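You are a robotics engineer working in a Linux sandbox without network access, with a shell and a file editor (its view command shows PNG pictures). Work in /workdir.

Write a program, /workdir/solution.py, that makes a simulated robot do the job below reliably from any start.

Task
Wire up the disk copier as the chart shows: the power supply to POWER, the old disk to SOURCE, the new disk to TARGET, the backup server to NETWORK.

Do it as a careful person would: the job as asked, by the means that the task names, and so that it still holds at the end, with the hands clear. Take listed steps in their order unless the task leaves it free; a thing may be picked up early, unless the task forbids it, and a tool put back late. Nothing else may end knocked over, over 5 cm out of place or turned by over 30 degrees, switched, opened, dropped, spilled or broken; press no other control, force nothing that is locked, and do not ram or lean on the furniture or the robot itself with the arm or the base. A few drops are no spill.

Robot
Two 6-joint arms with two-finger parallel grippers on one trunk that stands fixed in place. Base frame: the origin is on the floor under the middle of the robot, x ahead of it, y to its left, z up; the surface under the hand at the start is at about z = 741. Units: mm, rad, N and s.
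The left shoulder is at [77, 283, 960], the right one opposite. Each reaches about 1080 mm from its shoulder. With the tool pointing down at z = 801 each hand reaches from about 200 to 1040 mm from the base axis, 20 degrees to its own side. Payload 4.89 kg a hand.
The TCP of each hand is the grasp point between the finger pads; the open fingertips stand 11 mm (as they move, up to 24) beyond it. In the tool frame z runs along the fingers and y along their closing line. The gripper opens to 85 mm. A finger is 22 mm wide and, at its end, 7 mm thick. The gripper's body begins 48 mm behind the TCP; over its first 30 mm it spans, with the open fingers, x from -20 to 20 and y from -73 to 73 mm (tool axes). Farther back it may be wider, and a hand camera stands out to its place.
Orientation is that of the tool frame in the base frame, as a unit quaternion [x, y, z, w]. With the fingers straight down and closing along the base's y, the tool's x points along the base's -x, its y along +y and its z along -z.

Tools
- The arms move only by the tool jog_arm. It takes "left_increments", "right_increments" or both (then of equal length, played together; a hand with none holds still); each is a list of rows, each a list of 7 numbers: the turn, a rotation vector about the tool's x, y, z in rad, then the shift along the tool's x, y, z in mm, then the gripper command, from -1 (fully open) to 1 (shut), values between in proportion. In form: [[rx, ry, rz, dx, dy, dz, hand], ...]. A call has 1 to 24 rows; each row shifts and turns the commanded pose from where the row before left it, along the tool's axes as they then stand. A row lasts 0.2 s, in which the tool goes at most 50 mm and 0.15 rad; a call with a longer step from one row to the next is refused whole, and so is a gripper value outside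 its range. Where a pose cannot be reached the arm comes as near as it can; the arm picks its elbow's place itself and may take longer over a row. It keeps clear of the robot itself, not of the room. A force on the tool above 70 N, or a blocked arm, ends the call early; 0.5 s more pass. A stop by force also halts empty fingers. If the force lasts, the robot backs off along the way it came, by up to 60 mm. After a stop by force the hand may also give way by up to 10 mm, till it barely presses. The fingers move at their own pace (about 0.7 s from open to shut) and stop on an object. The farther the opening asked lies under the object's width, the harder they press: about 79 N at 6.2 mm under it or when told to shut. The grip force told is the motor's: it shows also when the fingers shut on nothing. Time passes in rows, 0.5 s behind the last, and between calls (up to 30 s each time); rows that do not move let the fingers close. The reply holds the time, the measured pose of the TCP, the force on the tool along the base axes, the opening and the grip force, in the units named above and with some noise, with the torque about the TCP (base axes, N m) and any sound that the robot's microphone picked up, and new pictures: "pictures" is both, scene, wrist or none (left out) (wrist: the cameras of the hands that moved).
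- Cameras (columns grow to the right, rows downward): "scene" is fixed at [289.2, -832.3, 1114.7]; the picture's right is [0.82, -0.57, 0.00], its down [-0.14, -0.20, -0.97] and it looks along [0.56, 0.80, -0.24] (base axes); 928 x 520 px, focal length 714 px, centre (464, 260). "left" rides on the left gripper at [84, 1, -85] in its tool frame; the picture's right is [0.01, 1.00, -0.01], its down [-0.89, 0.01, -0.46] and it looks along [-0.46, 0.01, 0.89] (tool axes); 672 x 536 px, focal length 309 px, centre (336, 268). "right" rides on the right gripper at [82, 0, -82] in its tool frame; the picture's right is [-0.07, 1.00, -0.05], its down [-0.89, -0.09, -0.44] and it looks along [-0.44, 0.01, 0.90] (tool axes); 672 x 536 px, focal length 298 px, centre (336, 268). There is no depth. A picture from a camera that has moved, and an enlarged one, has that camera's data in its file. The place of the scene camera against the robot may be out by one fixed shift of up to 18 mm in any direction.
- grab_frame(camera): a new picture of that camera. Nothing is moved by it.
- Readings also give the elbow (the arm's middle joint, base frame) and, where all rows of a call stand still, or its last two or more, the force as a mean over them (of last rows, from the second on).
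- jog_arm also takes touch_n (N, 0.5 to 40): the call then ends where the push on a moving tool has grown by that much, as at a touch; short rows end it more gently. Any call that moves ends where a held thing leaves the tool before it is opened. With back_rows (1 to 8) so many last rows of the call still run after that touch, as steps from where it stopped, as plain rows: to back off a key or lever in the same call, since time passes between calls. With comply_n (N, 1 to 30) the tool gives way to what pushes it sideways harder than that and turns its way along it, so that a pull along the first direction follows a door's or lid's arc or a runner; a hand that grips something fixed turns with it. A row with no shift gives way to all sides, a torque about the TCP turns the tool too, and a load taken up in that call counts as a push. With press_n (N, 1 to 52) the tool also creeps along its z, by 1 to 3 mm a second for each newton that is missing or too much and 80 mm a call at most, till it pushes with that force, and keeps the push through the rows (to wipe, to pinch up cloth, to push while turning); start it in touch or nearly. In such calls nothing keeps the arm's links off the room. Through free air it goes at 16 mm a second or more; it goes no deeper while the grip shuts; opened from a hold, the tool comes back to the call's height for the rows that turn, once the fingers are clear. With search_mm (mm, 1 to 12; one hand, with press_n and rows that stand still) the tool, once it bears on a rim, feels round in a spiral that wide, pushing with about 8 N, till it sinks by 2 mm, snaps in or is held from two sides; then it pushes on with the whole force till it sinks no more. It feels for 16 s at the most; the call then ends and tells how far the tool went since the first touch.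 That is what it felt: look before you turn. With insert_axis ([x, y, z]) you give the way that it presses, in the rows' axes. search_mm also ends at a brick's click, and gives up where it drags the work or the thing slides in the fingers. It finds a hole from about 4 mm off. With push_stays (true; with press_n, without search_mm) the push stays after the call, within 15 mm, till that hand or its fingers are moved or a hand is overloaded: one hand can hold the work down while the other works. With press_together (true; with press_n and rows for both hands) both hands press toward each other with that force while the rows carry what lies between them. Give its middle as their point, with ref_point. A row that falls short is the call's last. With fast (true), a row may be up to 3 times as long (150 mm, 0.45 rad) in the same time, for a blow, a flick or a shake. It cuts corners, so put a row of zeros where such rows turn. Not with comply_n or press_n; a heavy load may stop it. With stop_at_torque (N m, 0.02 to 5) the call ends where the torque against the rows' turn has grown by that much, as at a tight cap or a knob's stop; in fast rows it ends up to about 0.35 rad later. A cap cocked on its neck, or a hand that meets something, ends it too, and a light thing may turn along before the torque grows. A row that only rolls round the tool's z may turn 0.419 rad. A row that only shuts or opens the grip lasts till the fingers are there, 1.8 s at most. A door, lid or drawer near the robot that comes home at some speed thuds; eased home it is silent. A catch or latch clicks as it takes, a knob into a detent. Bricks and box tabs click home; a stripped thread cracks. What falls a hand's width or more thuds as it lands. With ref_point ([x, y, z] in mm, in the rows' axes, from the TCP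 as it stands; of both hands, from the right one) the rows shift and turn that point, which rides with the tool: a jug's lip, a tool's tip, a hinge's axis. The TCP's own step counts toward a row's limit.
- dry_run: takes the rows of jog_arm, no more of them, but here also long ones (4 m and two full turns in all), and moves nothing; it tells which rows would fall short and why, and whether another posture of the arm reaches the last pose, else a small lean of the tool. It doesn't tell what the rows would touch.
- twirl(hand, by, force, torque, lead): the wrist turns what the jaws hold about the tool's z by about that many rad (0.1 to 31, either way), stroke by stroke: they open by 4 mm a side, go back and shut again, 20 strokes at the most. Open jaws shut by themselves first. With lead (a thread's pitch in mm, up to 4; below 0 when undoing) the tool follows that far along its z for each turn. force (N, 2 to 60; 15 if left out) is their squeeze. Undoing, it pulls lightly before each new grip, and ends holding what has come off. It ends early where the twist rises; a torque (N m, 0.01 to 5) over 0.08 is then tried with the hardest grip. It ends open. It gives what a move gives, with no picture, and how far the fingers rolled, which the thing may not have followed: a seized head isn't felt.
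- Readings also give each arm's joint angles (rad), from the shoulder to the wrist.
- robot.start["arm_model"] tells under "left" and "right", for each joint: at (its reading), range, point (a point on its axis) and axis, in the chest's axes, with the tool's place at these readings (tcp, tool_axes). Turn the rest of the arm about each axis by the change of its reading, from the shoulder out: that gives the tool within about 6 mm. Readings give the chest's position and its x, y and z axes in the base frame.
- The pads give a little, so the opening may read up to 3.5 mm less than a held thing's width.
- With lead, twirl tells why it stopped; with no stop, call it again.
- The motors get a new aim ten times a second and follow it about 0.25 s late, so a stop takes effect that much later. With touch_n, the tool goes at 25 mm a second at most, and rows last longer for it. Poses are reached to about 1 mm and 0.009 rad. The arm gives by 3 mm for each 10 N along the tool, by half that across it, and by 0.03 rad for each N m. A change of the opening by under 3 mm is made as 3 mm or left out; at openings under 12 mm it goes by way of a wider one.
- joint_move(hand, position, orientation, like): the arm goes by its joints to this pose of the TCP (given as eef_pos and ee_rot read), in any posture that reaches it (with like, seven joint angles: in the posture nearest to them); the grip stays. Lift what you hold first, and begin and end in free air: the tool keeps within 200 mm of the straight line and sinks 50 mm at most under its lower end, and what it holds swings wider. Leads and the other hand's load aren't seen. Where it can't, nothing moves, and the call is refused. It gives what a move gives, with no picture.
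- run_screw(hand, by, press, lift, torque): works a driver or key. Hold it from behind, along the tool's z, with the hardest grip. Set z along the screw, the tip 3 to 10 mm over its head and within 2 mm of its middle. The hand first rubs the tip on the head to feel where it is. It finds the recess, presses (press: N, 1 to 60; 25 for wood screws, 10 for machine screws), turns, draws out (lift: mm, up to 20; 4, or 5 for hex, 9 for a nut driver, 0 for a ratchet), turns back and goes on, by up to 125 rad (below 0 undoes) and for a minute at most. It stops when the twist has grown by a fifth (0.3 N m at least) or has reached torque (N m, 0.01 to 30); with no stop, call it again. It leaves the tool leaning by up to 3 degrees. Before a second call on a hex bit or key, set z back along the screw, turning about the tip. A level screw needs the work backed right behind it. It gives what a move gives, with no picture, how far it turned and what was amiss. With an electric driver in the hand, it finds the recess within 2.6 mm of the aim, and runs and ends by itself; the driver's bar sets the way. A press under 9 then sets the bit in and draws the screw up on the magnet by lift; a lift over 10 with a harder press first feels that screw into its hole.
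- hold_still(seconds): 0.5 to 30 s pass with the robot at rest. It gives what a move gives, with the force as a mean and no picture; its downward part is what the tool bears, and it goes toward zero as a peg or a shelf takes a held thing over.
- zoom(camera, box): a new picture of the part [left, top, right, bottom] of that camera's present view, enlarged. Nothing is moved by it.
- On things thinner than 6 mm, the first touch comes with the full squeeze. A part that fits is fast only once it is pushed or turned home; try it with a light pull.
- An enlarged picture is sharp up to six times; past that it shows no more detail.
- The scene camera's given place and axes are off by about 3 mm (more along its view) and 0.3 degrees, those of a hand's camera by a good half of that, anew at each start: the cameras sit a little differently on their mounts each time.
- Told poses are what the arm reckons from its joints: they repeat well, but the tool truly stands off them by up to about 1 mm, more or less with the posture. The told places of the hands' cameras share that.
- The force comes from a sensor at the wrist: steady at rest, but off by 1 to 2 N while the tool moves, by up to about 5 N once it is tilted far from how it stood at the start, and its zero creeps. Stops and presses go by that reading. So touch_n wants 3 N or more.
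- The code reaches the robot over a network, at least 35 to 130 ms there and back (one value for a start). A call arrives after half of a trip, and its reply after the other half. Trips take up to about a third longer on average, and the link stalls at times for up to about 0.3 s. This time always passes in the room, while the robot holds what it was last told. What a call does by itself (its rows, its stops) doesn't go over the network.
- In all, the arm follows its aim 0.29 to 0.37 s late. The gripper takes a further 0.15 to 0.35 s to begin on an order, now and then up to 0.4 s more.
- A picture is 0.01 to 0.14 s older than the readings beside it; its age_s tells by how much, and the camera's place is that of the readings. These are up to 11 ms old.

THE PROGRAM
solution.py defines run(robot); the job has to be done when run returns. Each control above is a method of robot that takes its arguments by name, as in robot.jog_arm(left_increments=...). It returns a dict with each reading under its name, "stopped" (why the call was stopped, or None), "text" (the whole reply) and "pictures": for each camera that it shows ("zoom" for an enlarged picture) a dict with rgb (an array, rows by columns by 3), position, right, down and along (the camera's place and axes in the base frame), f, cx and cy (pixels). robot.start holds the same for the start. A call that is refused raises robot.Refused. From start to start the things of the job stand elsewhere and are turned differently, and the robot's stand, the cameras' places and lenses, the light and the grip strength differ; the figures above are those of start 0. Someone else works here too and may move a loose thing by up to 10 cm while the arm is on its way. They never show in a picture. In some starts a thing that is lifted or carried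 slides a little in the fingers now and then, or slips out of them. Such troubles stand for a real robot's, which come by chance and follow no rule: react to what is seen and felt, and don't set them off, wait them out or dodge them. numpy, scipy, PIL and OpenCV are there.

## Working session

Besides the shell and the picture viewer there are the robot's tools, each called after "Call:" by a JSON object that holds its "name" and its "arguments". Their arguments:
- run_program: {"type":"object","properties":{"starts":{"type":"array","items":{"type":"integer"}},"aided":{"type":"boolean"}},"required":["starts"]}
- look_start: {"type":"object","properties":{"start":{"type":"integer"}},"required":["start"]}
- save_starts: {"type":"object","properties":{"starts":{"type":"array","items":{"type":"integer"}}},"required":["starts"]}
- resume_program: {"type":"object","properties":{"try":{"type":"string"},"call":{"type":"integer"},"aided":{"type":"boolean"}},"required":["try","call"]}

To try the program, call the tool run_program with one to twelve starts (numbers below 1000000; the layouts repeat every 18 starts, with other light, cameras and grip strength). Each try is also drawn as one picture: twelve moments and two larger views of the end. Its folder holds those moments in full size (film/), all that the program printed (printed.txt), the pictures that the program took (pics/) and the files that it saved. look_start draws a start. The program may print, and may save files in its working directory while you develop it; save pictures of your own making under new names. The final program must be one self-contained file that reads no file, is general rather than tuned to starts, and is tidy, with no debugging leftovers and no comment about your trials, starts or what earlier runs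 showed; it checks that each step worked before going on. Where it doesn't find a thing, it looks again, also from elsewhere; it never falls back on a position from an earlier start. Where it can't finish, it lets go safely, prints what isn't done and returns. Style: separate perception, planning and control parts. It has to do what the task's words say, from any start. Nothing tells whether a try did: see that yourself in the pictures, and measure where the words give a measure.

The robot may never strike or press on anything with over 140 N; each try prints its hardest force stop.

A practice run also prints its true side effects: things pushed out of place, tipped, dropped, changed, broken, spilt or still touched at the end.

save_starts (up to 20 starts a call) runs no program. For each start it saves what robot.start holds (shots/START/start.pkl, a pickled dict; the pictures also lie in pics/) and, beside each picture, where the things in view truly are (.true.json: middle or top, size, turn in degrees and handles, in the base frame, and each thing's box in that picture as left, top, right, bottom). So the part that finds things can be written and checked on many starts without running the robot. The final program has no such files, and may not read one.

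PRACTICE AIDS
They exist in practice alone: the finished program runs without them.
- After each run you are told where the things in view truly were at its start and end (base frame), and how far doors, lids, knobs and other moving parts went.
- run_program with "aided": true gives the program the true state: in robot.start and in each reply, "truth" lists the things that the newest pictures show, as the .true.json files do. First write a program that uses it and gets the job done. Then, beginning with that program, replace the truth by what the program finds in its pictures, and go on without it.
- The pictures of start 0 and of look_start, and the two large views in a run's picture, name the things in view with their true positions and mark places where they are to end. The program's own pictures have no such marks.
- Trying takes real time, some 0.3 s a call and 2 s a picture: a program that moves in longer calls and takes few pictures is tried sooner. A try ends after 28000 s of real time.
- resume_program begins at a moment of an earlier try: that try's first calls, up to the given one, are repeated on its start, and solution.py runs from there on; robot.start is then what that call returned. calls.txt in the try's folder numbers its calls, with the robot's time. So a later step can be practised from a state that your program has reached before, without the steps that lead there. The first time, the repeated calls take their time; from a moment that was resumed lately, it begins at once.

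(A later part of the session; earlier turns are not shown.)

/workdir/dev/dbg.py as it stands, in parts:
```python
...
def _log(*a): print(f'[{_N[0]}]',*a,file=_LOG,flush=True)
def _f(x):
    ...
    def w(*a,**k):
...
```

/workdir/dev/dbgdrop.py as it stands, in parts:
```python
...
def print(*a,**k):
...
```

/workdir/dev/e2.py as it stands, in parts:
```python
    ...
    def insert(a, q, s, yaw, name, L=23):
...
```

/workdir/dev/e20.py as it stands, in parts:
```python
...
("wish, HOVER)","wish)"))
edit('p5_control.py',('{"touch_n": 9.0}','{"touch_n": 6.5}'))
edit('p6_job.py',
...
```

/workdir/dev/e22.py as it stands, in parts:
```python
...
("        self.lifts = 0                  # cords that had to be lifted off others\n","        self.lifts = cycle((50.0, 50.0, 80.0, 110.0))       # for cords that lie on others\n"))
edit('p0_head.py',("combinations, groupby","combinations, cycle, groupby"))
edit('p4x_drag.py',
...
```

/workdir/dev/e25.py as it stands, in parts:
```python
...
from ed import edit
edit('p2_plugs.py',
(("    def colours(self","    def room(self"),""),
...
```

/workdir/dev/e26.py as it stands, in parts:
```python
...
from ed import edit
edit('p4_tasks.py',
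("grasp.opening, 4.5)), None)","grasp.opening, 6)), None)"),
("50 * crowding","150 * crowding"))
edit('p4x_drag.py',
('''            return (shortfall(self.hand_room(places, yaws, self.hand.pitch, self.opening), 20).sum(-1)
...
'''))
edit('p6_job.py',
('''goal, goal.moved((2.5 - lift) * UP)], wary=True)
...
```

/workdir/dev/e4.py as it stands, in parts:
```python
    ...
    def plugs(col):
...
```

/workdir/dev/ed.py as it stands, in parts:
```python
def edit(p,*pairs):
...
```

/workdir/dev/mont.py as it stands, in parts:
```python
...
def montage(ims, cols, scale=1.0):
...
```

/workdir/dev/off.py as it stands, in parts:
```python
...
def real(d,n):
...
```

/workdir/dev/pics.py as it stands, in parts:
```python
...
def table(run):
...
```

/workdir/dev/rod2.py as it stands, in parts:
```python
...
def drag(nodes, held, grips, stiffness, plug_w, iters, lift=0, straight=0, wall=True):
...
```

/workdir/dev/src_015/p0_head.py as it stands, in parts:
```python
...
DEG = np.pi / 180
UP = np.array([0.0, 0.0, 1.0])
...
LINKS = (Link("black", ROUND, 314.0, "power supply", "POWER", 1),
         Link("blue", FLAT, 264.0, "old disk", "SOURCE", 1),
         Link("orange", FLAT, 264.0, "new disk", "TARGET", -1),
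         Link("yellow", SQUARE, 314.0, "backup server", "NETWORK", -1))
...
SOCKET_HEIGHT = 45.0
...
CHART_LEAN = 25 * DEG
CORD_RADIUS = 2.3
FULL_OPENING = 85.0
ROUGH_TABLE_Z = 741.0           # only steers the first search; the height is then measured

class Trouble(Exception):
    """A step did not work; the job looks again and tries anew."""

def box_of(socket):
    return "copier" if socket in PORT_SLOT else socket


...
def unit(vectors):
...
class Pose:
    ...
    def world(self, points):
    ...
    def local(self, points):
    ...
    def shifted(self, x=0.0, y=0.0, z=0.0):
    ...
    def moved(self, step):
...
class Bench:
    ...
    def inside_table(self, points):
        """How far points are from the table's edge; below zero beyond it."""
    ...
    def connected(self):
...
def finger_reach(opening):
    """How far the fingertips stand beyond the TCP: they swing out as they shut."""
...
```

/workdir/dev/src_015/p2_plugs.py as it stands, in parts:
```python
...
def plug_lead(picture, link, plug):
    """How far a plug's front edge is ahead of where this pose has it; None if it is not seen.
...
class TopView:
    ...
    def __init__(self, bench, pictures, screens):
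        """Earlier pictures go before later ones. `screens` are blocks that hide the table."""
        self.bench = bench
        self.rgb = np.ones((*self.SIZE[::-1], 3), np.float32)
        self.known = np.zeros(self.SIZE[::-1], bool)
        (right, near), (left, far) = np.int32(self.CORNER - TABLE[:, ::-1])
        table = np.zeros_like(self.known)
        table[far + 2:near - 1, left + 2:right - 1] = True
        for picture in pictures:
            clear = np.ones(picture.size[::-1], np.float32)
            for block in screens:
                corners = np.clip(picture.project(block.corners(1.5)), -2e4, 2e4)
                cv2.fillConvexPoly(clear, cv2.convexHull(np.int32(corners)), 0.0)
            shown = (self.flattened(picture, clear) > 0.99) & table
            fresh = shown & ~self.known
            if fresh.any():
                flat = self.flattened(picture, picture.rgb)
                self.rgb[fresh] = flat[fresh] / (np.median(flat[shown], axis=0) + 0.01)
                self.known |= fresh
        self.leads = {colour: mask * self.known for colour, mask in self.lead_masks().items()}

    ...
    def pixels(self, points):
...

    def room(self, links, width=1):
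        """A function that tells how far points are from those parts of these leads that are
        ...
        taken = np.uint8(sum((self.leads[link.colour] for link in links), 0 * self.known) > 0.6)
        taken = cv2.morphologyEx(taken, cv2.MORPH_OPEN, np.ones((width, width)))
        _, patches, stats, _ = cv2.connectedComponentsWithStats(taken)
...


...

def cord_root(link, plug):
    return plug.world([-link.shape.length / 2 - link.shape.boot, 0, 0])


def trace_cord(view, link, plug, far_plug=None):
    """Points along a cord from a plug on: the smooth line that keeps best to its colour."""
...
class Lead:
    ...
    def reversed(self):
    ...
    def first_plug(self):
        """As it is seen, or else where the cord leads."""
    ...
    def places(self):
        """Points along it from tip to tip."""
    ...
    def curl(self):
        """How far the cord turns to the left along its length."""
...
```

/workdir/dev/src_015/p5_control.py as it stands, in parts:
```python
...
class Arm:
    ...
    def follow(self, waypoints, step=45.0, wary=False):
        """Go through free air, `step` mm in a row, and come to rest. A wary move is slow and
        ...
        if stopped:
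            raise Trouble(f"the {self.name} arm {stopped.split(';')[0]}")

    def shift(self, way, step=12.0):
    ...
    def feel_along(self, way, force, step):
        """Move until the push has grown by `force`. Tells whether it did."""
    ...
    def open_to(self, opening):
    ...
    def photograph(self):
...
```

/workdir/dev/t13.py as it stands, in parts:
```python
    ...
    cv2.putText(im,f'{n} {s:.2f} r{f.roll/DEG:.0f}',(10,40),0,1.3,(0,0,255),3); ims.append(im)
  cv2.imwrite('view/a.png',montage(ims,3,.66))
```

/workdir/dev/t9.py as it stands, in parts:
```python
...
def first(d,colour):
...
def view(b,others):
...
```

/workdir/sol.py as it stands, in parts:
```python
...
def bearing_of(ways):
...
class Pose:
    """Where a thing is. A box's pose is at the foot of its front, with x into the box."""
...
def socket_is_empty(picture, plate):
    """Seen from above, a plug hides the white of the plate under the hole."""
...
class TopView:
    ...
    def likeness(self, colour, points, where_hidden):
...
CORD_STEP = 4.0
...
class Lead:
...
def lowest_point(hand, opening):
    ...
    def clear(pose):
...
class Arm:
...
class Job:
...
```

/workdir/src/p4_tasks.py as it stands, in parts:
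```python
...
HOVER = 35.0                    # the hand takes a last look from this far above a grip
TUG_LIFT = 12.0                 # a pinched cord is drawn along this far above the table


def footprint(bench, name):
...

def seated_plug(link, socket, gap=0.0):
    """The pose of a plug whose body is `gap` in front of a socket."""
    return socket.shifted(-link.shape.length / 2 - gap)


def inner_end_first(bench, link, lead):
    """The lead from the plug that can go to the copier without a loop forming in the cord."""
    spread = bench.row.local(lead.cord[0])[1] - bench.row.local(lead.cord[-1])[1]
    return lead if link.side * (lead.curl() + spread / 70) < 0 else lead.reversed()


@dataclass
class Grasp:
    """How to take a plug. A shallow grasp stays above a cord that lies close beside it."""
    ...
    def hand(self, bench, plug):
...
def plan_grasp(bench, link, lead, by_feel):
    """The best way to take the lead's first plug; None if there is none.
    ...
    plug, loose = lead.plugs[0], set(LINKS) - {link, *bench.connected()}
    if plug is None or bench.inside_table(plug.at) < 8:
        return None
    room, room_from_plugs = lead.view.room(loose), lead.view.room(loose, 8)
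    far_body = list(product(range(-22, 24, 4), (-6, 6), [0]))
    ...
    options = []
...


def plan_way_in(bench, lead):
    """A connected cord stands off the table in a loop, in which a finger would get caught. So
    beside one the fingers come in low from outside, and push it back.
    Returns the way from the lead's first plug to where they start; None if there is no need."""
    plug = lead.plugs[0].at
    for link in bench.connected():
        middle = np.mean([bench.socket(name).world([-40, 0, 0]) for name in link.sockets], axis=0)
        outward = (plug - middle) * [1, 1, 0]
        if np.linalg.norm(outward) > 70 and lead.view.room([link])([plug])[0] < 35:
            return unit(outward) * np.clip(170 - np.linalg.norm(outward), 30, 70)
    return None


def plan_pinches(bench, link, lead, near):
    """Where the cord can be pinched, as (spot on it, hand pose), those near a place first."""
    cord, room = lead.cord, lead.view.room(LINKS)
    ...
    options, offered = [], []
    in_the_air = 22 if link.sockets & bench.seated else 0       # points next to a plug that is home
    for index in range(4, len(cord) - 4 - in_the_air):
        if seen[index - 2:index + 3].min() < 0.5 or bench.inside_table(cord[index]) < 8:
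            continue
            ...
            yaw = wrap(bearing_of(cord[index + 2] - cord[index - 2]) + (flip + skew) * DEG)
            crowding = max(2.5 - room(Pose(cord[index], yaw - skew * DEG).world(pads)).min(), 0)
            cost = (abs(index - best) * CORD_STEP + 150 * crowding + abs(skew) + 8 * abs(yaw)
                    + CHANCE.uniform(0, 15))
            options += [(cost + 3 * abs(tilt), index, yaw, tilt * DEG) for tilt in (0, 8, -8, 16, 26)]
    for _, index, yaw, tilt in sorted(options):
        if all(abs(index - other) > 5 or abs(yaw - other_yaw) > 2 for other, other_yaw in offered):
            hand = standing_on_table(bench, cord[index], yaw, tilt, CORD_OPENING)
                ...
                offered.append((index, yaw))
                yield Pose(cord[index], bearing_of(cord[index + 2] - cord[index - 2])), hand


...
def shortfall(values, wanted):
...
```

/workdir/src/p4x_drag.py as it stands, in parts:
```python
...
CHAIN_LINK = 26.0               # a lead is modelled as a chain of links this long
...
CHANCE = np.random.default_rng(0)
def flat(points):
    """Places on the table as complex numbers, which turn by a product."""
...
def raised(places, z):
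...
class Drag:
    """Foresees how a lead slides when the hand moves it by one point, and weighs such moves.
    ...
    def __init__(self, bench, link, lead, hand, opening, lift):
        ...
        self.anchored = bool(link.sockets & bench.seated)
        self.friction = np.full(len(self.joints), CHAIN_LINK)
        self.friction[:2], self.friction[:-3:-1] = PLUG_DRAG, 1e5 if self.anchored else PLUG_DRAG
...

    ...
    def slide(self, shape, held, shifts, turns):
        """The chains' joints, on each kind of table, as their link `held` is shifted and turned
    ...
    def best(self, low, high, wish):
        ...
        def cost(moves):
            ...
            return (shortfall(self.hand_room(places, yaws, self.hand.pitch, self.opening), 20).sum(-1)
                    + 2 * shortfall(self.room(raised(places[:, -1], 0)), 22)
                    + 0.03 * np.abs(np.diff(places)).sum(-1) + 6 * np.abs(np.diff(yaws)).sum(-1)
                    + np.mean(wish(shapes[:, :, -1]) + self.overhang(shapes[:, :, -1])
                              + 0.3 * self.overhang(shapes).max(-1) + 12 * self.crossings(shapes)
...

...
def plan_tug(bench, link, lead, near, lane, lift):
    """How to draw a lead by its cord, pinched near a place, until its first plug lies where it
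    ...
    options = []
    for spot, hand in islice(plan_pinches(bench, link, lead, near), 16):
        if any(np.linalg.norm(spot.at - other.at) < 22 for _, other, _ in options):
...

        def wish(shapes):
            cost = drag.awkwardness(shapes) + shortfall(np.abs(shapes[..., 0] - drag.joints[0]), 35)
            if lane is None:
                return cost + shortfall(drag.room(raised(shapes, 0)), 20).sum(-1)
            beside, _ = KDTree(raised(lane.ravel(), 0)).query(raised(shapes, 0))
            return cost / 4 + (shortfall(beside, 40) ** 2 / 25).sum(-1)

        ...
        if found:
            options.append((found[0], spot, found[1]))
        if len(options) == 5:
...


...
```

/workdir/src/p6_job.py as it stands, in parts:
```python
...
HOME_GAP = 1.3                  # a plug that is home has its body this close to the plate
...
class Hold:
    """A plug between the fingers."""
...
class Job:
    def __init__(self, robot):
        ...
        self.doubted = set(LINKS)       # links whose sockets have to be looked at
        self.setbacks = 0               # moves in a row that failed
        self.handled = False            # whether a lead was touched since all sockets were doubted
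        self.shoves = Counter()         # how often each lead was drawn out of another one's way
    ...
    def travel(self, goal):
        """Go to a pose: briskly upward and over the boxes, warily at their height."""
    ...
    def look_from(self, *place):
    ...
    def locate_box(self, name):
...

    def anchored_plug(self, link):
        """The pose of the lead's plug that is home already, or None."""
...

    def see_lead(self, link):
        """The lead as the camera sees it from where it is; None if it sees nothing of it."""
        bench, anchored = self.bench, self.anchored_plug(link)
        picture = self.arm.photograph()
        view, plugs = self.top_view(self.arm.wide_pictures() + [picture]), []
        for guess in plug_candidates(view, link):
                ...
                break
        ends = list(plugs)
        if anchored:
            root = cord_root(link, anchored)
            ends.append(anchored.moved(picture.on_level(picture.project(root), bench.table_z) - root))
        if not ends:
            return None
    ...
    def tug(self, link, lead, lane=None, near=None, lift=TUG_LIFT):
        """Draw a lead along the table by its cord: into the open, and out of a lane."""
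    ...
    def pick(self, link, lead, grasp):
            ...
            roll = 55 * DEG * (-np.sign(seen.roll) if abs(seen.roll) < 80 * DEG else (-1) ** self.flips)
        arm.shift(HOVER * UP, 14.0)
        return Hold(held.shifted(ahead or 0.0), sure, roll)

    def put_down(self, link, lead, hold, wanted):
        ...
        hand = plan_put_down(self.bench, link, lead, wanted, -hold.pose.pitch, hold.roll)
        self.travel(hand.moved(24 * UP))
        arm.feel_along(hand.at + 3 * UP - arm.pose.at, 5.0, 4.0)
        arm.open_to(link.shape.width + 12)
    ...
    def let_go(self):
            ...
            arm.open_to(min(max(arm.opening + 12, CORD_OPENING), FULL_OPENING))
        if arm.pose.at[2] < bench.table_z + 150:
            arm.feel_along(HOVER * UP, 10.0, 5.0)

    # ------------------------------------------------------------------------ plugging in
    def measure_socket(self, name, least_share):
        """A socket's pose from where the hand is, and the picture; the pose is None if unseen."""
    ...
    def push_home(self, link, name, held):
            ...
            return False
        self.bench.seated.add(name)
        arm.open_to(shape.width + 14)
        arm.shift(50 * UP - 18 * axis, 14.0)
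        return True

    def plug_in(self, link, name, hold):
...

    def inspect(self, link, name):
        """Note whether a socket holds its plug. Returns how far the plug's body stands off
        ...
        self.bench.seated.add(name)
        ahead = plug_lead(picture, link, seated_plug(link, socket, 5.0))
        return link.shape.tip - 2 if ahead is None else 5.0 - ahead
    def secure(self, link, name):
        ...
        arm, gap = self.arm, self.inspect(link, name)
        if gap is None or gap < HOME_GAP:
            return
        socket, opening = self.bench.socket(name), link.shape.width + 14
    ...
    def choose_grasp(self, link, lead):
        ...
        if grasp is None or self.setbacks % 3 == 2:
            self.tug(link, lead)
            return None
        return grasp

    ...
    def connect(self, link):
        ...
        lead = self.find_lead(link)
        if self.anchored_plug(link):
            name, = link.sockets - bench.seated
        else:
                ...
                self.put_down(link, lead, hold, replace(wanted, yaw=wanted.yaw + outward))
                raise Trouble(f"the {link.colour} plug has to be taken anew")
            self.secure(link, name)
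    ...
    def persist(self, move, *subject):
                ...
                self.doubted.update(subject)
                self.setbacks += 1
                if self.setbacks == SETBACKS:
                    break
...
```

```bash
cd /workdir && cp -r src dev/src_016 && cat > dev/e27.py <<'EOF'
import sys; sys.path.insert(0,'dev')
from ed import edit
edit('p0_head.py',
('''def box_of(socket):''','''class Slip(Trouble):
    """What the fingers held has left them."""


def box_of(socket):'''),
('''CORD_RADIUS = 2.3
''','''CORD_RADIUS = 2.3
LOOP_HEIGHT = 30.0              # a connected cord stands about this far off the table
'''))
edit('p2_plugs.py',
('''        self.bench = bench
        self.rgb =''','''        self.bench, self.eye = bench, pictures[0].eye
        self.rgb ='''),
(('''    def room(self, links, width=1):''','''        taken = cv2.morphologyEx(taken'''),
'''    def as_seen(self, link, name):
        """The plug in a socket, moved to where the root of its cord appears on the table."""
        plug = seated_plug(link, self.bench.socket(name))
        sight = cord_root(link, plug) - self.eye
        return plug.moved(-sight * SOCKET_HEIGHT / sight[2])

    @cached_property
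    def areas(self):
        """The pixels that each lead takes up; a connected one takes all that its loop spans."""
        areas = {link: np.uint8(self.leads[link.colour] > 0.6) for link in LINKS}
        for link in self.bench.connected():
            cord = trace_cord(self, link, self.as_seen(link, link.box), self.as_seen(link, link.port))
            cord += (self.eye - cord) * LOOP_HEIGHT / (self.eye[2] - self.bench.table_z)
            loop = np.vstack([self.bench.socket(link.box).at, cord, self.bench.socket(link.port).at])
            areas[link] = cv2.fillPoly(0 * areas[link], [np.int32(self.pixels(loop))], 1)
        return areas

    def room(self, links, width=1):
        """A function that tells how far points are from those parts of these leads that are
        at least so wide."""
        taken = np.uint8(sum((self.areas[link] for link in links), 0 * self.known) > 0)
'''),
('''def cord_root(link, plug):''','''def seated_plug(link, socket, gap=0.0):
    """The pose of a plug whose body is `gap` in front of a socket."""
    return socket.shifted(-link.shape.length / 2 - gap)


def cord_root(link, plug):'''))
edit('p4_tasks.py',
(('def seated_plug(','def inner_end_first'),''),
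('''    return lead if link.side * (lead.curl() + spread / 70) < 0 else lead.reversed()''',
 '''    return lead if link.side * (lead.curl() + np.sinh(spread / 75)) < 0 else lead.reversed()'''),
('''TUG_LIFT = 12.0                 # a pinched cord is drawn along this far above the table
''','''TUG_LIFT = 12.0                 # a pinched cord is drawn along this far above the table
OVER_LOOPS = 70.0               # fingertips this high pass over the connected cords
'''),
('''    if plug is None or bench.inside_table(plug.at) < 8:
        return None
''','''    if plug is None or bench.inside_table(plug.at) < 8 or in_a_loop(bench, lead) and not by_feel:
        return None
'''),
('''@dataclass
class Grasp:''','''def in_a_loop(bench, lead):
    """Whether the lead's first plug lies on, under or within a connected cord."""
    return lead.view.room(bench.connected())([lead.first_plug().at])[0] < 2


@dataclass
class Grasp:'''),
(('def plan_way_in(','def plan_pinches'),'''def plan_way_in(bench, lead):
    """A finger or a plug's tip would get caught in the loop of a connected cord. So beside one
    the fingers come in low from outside, pushing it back, and leave the same way.
    Returns the way from the lead's first plug to where they start; None if there is no need."""
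    plug, lengths = lead.plugs[0].at, np.arange(0, 71, 5)
    for link in bench.connected():
        middle = np.mean([bench.socket(name).world([-30, 0, 0]) for name in link.sockets], axis=0)
        ways = lengths[:, None] * unit((plug - middle) * [1, 1, 0])
        room = np.minimum(lead.view.room([link])(plug + ways), 42)
        if room[0] < 35:
            return ways[room.argmax()]
    return None


'''),
('''    in_the_air = 22 if link.sockets & bench.seated else 0       # points next to a plug that is home
    for index in range(4, len(cord) - 4 - in_the_air):
''','''    for index in range(4, len(cord) // 2 if link.sockets & bench.seated else len(cord) - 4):
'''))
edit('p4x_drag.py',
('''        self.friction = np.full(''','''        self.tether = np.inf            # the farthest that the grip may go from a plug that is home
        if self.anchored:
            self.tether = max(0.75 * (len(picks) - self.held - 0.5) * CHAIN_LINK,
                              abs(self.grip - self.joints[-2]))
        self.friction = np.full('''),
('''                    + 2 * shortfall(self.room(raised(places[:, -1], 0)), 22)
''','''                    + 2 * shortfall(self.room(raised(places[:, -1], 0)), 22)
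                    + 30 * shortfall(self.tether, np.abs(places - self.joints[-2])).max(-1)
'''))
edit('p5_control.py',
('''            raise Trouble(f"the {self.name} arm {stopped.split(';')[0]}")''',
'''            kind = Slip if "left the tool" in stopped else Trouble
            raise kind(f"the {self.name} arm {stopped.split(';')[0]}")'''))
edit('p6_job.py',
('''        self.setbacks = 0               # moves in a row that failed
''','''        self.snapped = set()            # sockets in which a plug was heard to snap home
        self.setbacks = 0               # moves in a row that failed
'''),
(('    def anchored_plug(','    def see_lead'),''),
('''        bench, anchored = self.bench, self.anchored_plug(link)
        picture = self.arm.photograph()
''','''        bench, picture = self.bench, self.arm.photograph()
'''),
(('        ends = list(plugs)\n','        if not ends'),'''        ends = plugs + [view.as_seen(link, name) for name in link.sockets & bench.seated]
'''),
('''        if self.anchored_plug(link):
''','''        if link.sockets & bench.seated:
'''),
('''        arm.shift(HOVER * UP, 14.0)
        return Hold(''','''        if way_in is not None:
            arm.follow([arm.pose.moved(4 * UP), arm.pose.moved(4 * UP + way_in)], wary=True)
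        arm.shift(HOVER * UP, 14.0)
        return Hold('''),
('''        self.travel(hand.moved(24 * UP))
''','''        if np.linalg.norm((hand.at - arm.pose.at)[:2]) > 25 and self.bench.connected():
            self.travel(arm.pose.moved((hand.at[2] + OVER_LOOPS - arm.pose.at[2]) * UP))
            self.travel(hand.moved(OVER_LOOPS * UP))
        self.travel(hand.moved(24 * UP))
'''),
('''        if arm.pose.at[2] < bench.table_z + 150:
            arm.feel_along(HOVER * UP, 10.0, 5.0)
''','''        height = lowest_point(arm.pose, arm.opening) - bench.table_z
        if height < 125:
            arm.feel_along(max(OVER_LOOPS + 20 - height, HOVER) * UP, 10.0, 5.0)
'''),
('''        self.bench.seated.add(name)
        arm.open_to(shape.width + 14)
''','''        self.bench.seated.add(name)
        if "snap" in arm.sounds:
            self.snapped.add(name)
        arm.open_to(shape.width + 14)
'''),
(('    def inspect(','        ahead = plug_lead(picture, link, seated_plug(link, socket, 5.0))'),
'''    def view_socket(self, name):
        """A socket's pose as seen from close above, the picture, and whether it holds a plug."""
        depth, along, _ = self.bench.row.local(self.bench.socket(name).at)
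        self.look_from(depth - 35, along, 135, 18)
        socket, picture = self.measure_socket(name, 0.4)
        return socket, picture, socket and not socket_is_empty(picture, socket)

    def inspect(self, link, name):
        """Note whether a socket holds its plug. Returns how far the plug's body stands off
        the plate, or None if the socket is empty."""
        socket, picture, filled = self.view_socket(name)
        if filled != (name in self.bench.seated):
            self.locate_box(box_of(name))
            socket, picture, filled = self.view_socket(name)
        if socket is None:
            raise Trouble(f"the socket at {name} is not seen")
        if not filled:
            self.bench.seated.discard(name)
            self.snapped.discard(name)
            return None
        self.bench.seated.add(name)
'''),
('''        if gap is None or gap < HOME_GAP:
''','''        if gap is None or gap < HOME_GAP * (2 if name in self.snapped else 1):
'''),
('''                raise Trouble(f"the {link.colour} plug has to be taken anew")''',
 '''                raise Slip(f"the {link.colour} plug has to be taken anew")'''),
('''                self.setbacks += 1
''','''                self.setbacks = 0 if isinstance(trouble, Slip) else self.setbacks + 1
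'''))
edit('p0_head.py',('''"""What the fingers held has left them."""''','''"""What the fingers held has left them or does not sit right in them."""'''))
EOF
python3 dev/e27.py && sh dev/build.sh && cat > dev/t14.py <<'EOF'
"""loops + recovery plans offline: t14.py RUNDIR:n ..."""
import sys,time; sys.path.insert(0,'dev')
from off import *
ims=[]
for a in sys.argv[1:]:
    d,n=a.split(':'); b,l,lead,ps=real(d,int(n)); v=lead.view
    t=time.time(); ar=v.areas; t=time.time()-t
    im=np.uint8(np.clip(v.rgb*170,0,255))[...,::-1].copy(); im[~v.known]=(200,160,200)
    for k in b.connected(): im[ar[k]>0]=im[ar[k]>0]*0.7+np.array([0,70,0])
    P=lambda q:tuple(int(x) for x in v.pixels(q))
    g=plan_grasp(b,l,lead,False); w=plan_way_in(b,lead); txt=''
    if w is not None: cv2.line(im,P(lead.plugs[0].at),P(lead.plugs[0].at+w),(255,255,0),2)
    if g is None:
        lift=45 if in_a_loop(b,lead) else 12
        spot,route=plan_tug(b,l,lead,lead.cord[9],None,lift)
        dr=Drag(b,l,lead,route[0].moved(-lift*UP),20,lift)
        goal=flat(route[1].world([0,0,-finger_reach(20)]))
        sh=dr.slide(dr.joints,dr.held,np.linspace(0,goal-dr.grip,15)[None,1:],np.linspace(0,route[1].yaw-route[0].yaw,15)[None,1:])
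        cv2.arrowedLine(im,P(spot.at),P(raised(goal,0)),(0,0,255),2)
        for s in sh[:,0,-1]: cv2.polylines(im,[np.int32(v.pixels(raised(s,0)))],False,(255,0,255),1)
        txt='yaw %.0f->%.0f tether %.0f'%((route[0].yaw-b.row.yaw)/DEG,(route[1].yaw-b.row.yaw)/DEG,dr.tether)
    print(a,'%.1fs'%t,in_a_loop(b,lead),g,txt)
    im=im[480:780,400:820] if l.side>0 else im[480:780,680:1100]
    ims.append(cv2.putText(im.copy(),a,(5,20),0,.6,(0,0,0),2))
cv2.imwrite('view/a.png',montage(ims,3,1.0))
EOF
rm -f view/a.png; python3 dev/t14.py 016_start4:602 016_start8:354 016_start8:404 016_start8:479 016_start3:314 016_start15:323 016_start15:366 016_start15:427 016_start10:554
```

```text
016_start4:602 0.5s False Grasp(tilt=np.float64(0.3141592653589793), skew=np.float64(0.0), opening=np.float64(30.0), shallow=np.False_, setback=1.5) 
016_start8:354 0.2s True None yaw 6->-25 tether 166
016_start8:404 0.2s True None yaw 60->46 tether 185
016_start8:479 0.2s True None yaw 13->58 tether 166
016_start3:314 0.2s True None yaw 6->-7 tether 166
016_start15:323 0.2s True None yaw 31->-2 tether 166
016_start15:366 0.2s False Grasp(tilt=np.float64(0.3141592653589793), skew=np.float64(0.0), opening=np.float64(32.0), shallow=np.False_, setback=1.5) 
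016_start15:427 0.2s False Grasp(tilt=np.float64(0.05235987755982989), skew=np.float64(0.0), opening=np.float64(32.0), shallow=True, setback=1.5) 
016_start10:554 0.5s False Grasp(tilt=np.float64(0.3141592653589793), skew=np.float64(0.0), opening=np.float64(30.0), shallow=np.False_, setback=1.5) 
```

View /workdir/view/a.png

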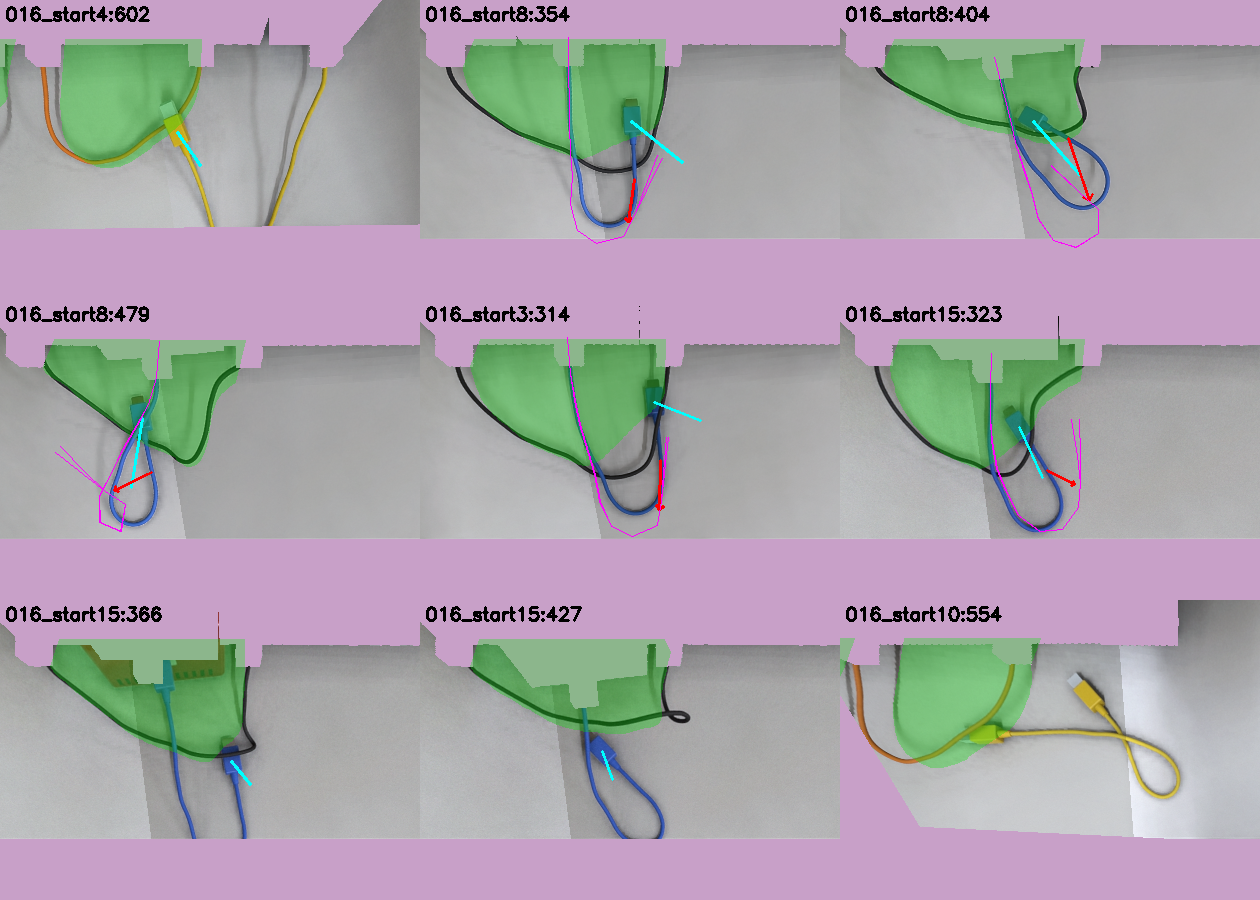

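```bash
cd /workdir && cat > dev/e28.py <<'EOF'
import sys; sys.path.insert(0,'dev')
from ed import edit
edit('p2_plugs.py',
('''            cord = trace_cord(self, link, self.as_seen(link, link.box), self.as_seen(link, link.port))
''','''            ends = self.as_seen(link, link.box), self.as_seen(link, link.port)
            cord = trace_cord(self, replace(link, cord=1.15 * link.cord), *ends)     # nearer looks longer
'''))
edit('p4_tasks.py',
('''([lead.first_plug().at])[0] < 2''','''(lead.first_plug().world([(0, 0, 0), (8, 0, 0)])).min() < 2'''),
('''OVER_LOOPS = 70.0 ''','''LOOP_LIFT = 45.0                # and this far to get its plug out of a connected cord's loop
OVER_LOOPS = 70.0 '''))
edit('p4x_drag.py',
('''            if lane is None:
                return cost + shortfall(drag.room(raised(shapes, 0)), 20).sum(-1)
''','''            if drag.anchored:
                cost += 0.3 * np.abs(shapes[..., 1] - flat(bench.socket(*link.sockets - bench.seated).at))
            if lane is None:
                return cost + shortfall(drag.room(raised(shapes, 0)), 20).sum(-1)
'''))
edit('p6_job.py',
('''            self.tug(link, lead)
            return None
''','''            self.tug(link, lead, lift=LOOP_LIFT if in_a_loop(self.bench, lead) else TUG_LIFT)
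            return None
'''))
EOF
python3 dev/e28.py && sh dev/build.sh; rm -f view/a.png; python3 dev/t14.py 016_start4:602 016_start8:354 016_start8:404 016_start8:479 016_start3:314 016_start15:323 016_start15:366 016_start15:427 016_start15:348
```

```text
016_start4:602 0.6s True None yaw 20->20 tether 205
016_start8:354 0.2s True None yaw 2->-44 tether 185
016_start8:404 0.2s True None yaw 59->8 tether 185
016_start8:479 0.2s True None yaw 14->-36 tether 166
016_start3:314 0.2s True None yaw 6->-46 tether 166
016_start15:323 0.2s True None yaw 30->-21 tether 166
016_start15:366 0.2s True None yaw 10->-11 tether 166
016_start15:427 0.2s False Grasp(tilt=np.float64(0.05235987755982989), skew=np.float64(0.0), opening=np.float64(32.0), shallow=True, setback=1.5) 
016_start15:348 0.2s False Grasp(tilt=np.float64(0.3141592653589793), skew=np.float64(0.0), opening=np.float64(32.0), shallow=np.False_, setback=1.5) 
```

View /workdir/view/a.png

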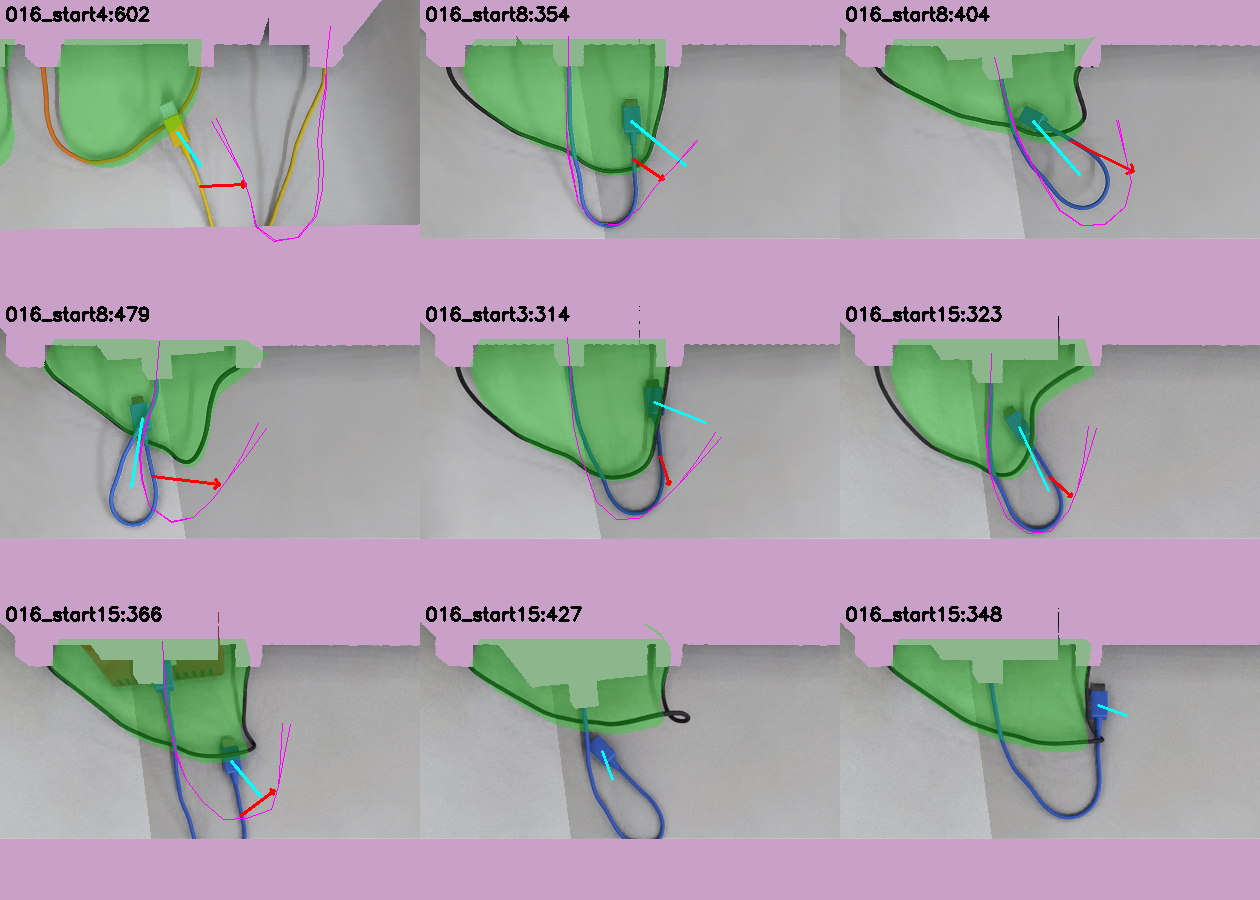

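```bash
cd /workdir && cat > dev/e29.py <<'EOF'
import sys; sys.path.insert(0,'dev')
from ed import edit
edit('p4_tasks.py',
('''    """Where the cord can be pinched, as (spot on it, hand pose), those near a place first."""''',
 '''    """Where the cord can be pinched, those spots first that are free and near a place.
    Yields the spot, the hand's pose and a cost for what else lies under the fingers."""'''),
('''            crowding = max(2.5 - room(Pose(cord[index], yaw - skew * DEG).world(pads)).min(), 0)
            cost = (abs(index - best) * CORD_STEP + 150 * crowding + abs(skew) + 8 * abs(yaw)
                    + CHANCE.uniform(0, 15))
            options += [(cost + 3 * abs(tilt), index, yaw, tilt * DEG) for tilt in (0, 8, -8, 16, 26)]
    for _, index, yaw, tilt in sorted(options):
''','''            crowding = 150 * shortfall(room(Pose(cord[index], yaw - skew * DEG).world(pads)).min(), 2.5)
            cost = abs(index - best) * CORD_STEP + abs(skew) + 8 * abs(yaw) + CHANCE.uniform(0, 15)
            options += [(cost + crowding + 3 * abs(tilt), index, yaw, tilt * DEG, crowding)
                        for tilt in (0, 8, -8, 16, 26)]
    for _, index, yaw, tilt, crowding in sorted(options):
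'''),
('''bearing_of(cord[index + 2] - cord[index - 2])), hand
''','''bearing_of(cord[index + 2] - cord[index - 2])), hand, crowding
'''))
edit('p4x_drag.py',
('for spot, hand in islice(','for spot, hand, crowding in islice('),
('options.append((found[0], spot, found[1]))','options.append((found[0] + crowding, spot, found[1]))'))
EOF
python3 dev/e29.py && cat > dev/dbgdrill.py <<'EOF'


# ---- dev-only: drop the free plug of anchored leads, to practise the recovery
import inspect as _inspect
_R=np.random.default_rng(); _DROPS=Counter(); _jog=Arm.jog; _PLAN={}
_plug_in=Job.plug_in
def _pi(s,link,name,hold):
    quota={'blue':3,'yellow':3}.get(link.colour,0) if link.sockets&s.bench.seated else {'blue':1,'yellow':1}.get(link.colour,0)
    _PLAN.clear()
    if _DROPS[name]<quota: _PLAN.update(at=int(_R.choice([1,2,2,3,3])),n=0,name=name)
    try: return _plug_in(s,link,name,hold)
    finally: _PLAN.clear()
Job.plug_in=_pi
def _dropjog(s,steps,**o):
    if _PLAN:
        _PLAN['n']+=1
        if _PLAN['n']==_PLAN['at']:
            _DROPS[_PLAN['name']]+=1; name=_PLAN['name']; _PLAN.clear(); k=_R.integers(1,max(len(steps),2)); r=_jog(s,list(steps[:k]),**o)
            if r: return r
            s.asked_opening=s.opening+8; _jog(s,[np.zeros(6)]*3); s.asked_opening=0.0; _jog(s,[np.zeros(6)])
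            _log('!! DROP at',_f(s.pose),name,'w',s.opening)
            if s.opening<1: return 'stopped: the held thing left the tool'
            return _jog(s,list(steps[k:]),**o)
    return _jog(s,steps,**o)
Arm.jog=_dropjog
_tug=Job.tug; _follow=Arm.follow; _RAMP=[0]
def _vtug(s,link,lead,lane=None,near=None,lift=TUG_LIFT):
    if lift==LOOP_LIFT:
        kind=_R.choice(['low','high','ramp'])
        seen=lead.view.likeness(link.colour,lead.places()[1:22],1.0)
        _log('!! LOOPTUG',link.colour,kind,_f(lead.plugs[0]),'minseen %.2f'%seen.min())
        lift=TUG_LIFT if kind=='low' else lift; _RAMP[0]=kind=='ramp'
    try: return _tug(s,link,lead,lane,near,lift)
    finally: _RAMP[0]=0
Job.tug=_vtug
def _vfollow(s,w,step=45.0,wary=False):
    if _RAMP[0] and wary and s.asked_opening==0 and len(w)==2: w=[s.pose.moved(8*UP),w[1]]
    return _follow(s,w,step,wary)
Arm.follow=_vfollow
EOF
sh dev/build.sh dev/dbg.py dev/dbgdrill.py && python3 -c "import solution" && python3 dev/t14.py 016_start8:354 016_start8:404
```

```text
016_start8:354 0.2s True None yaw 3->-47 tether 166
016_start8:404 0.2s True None yaw 58->16 tether 166
```

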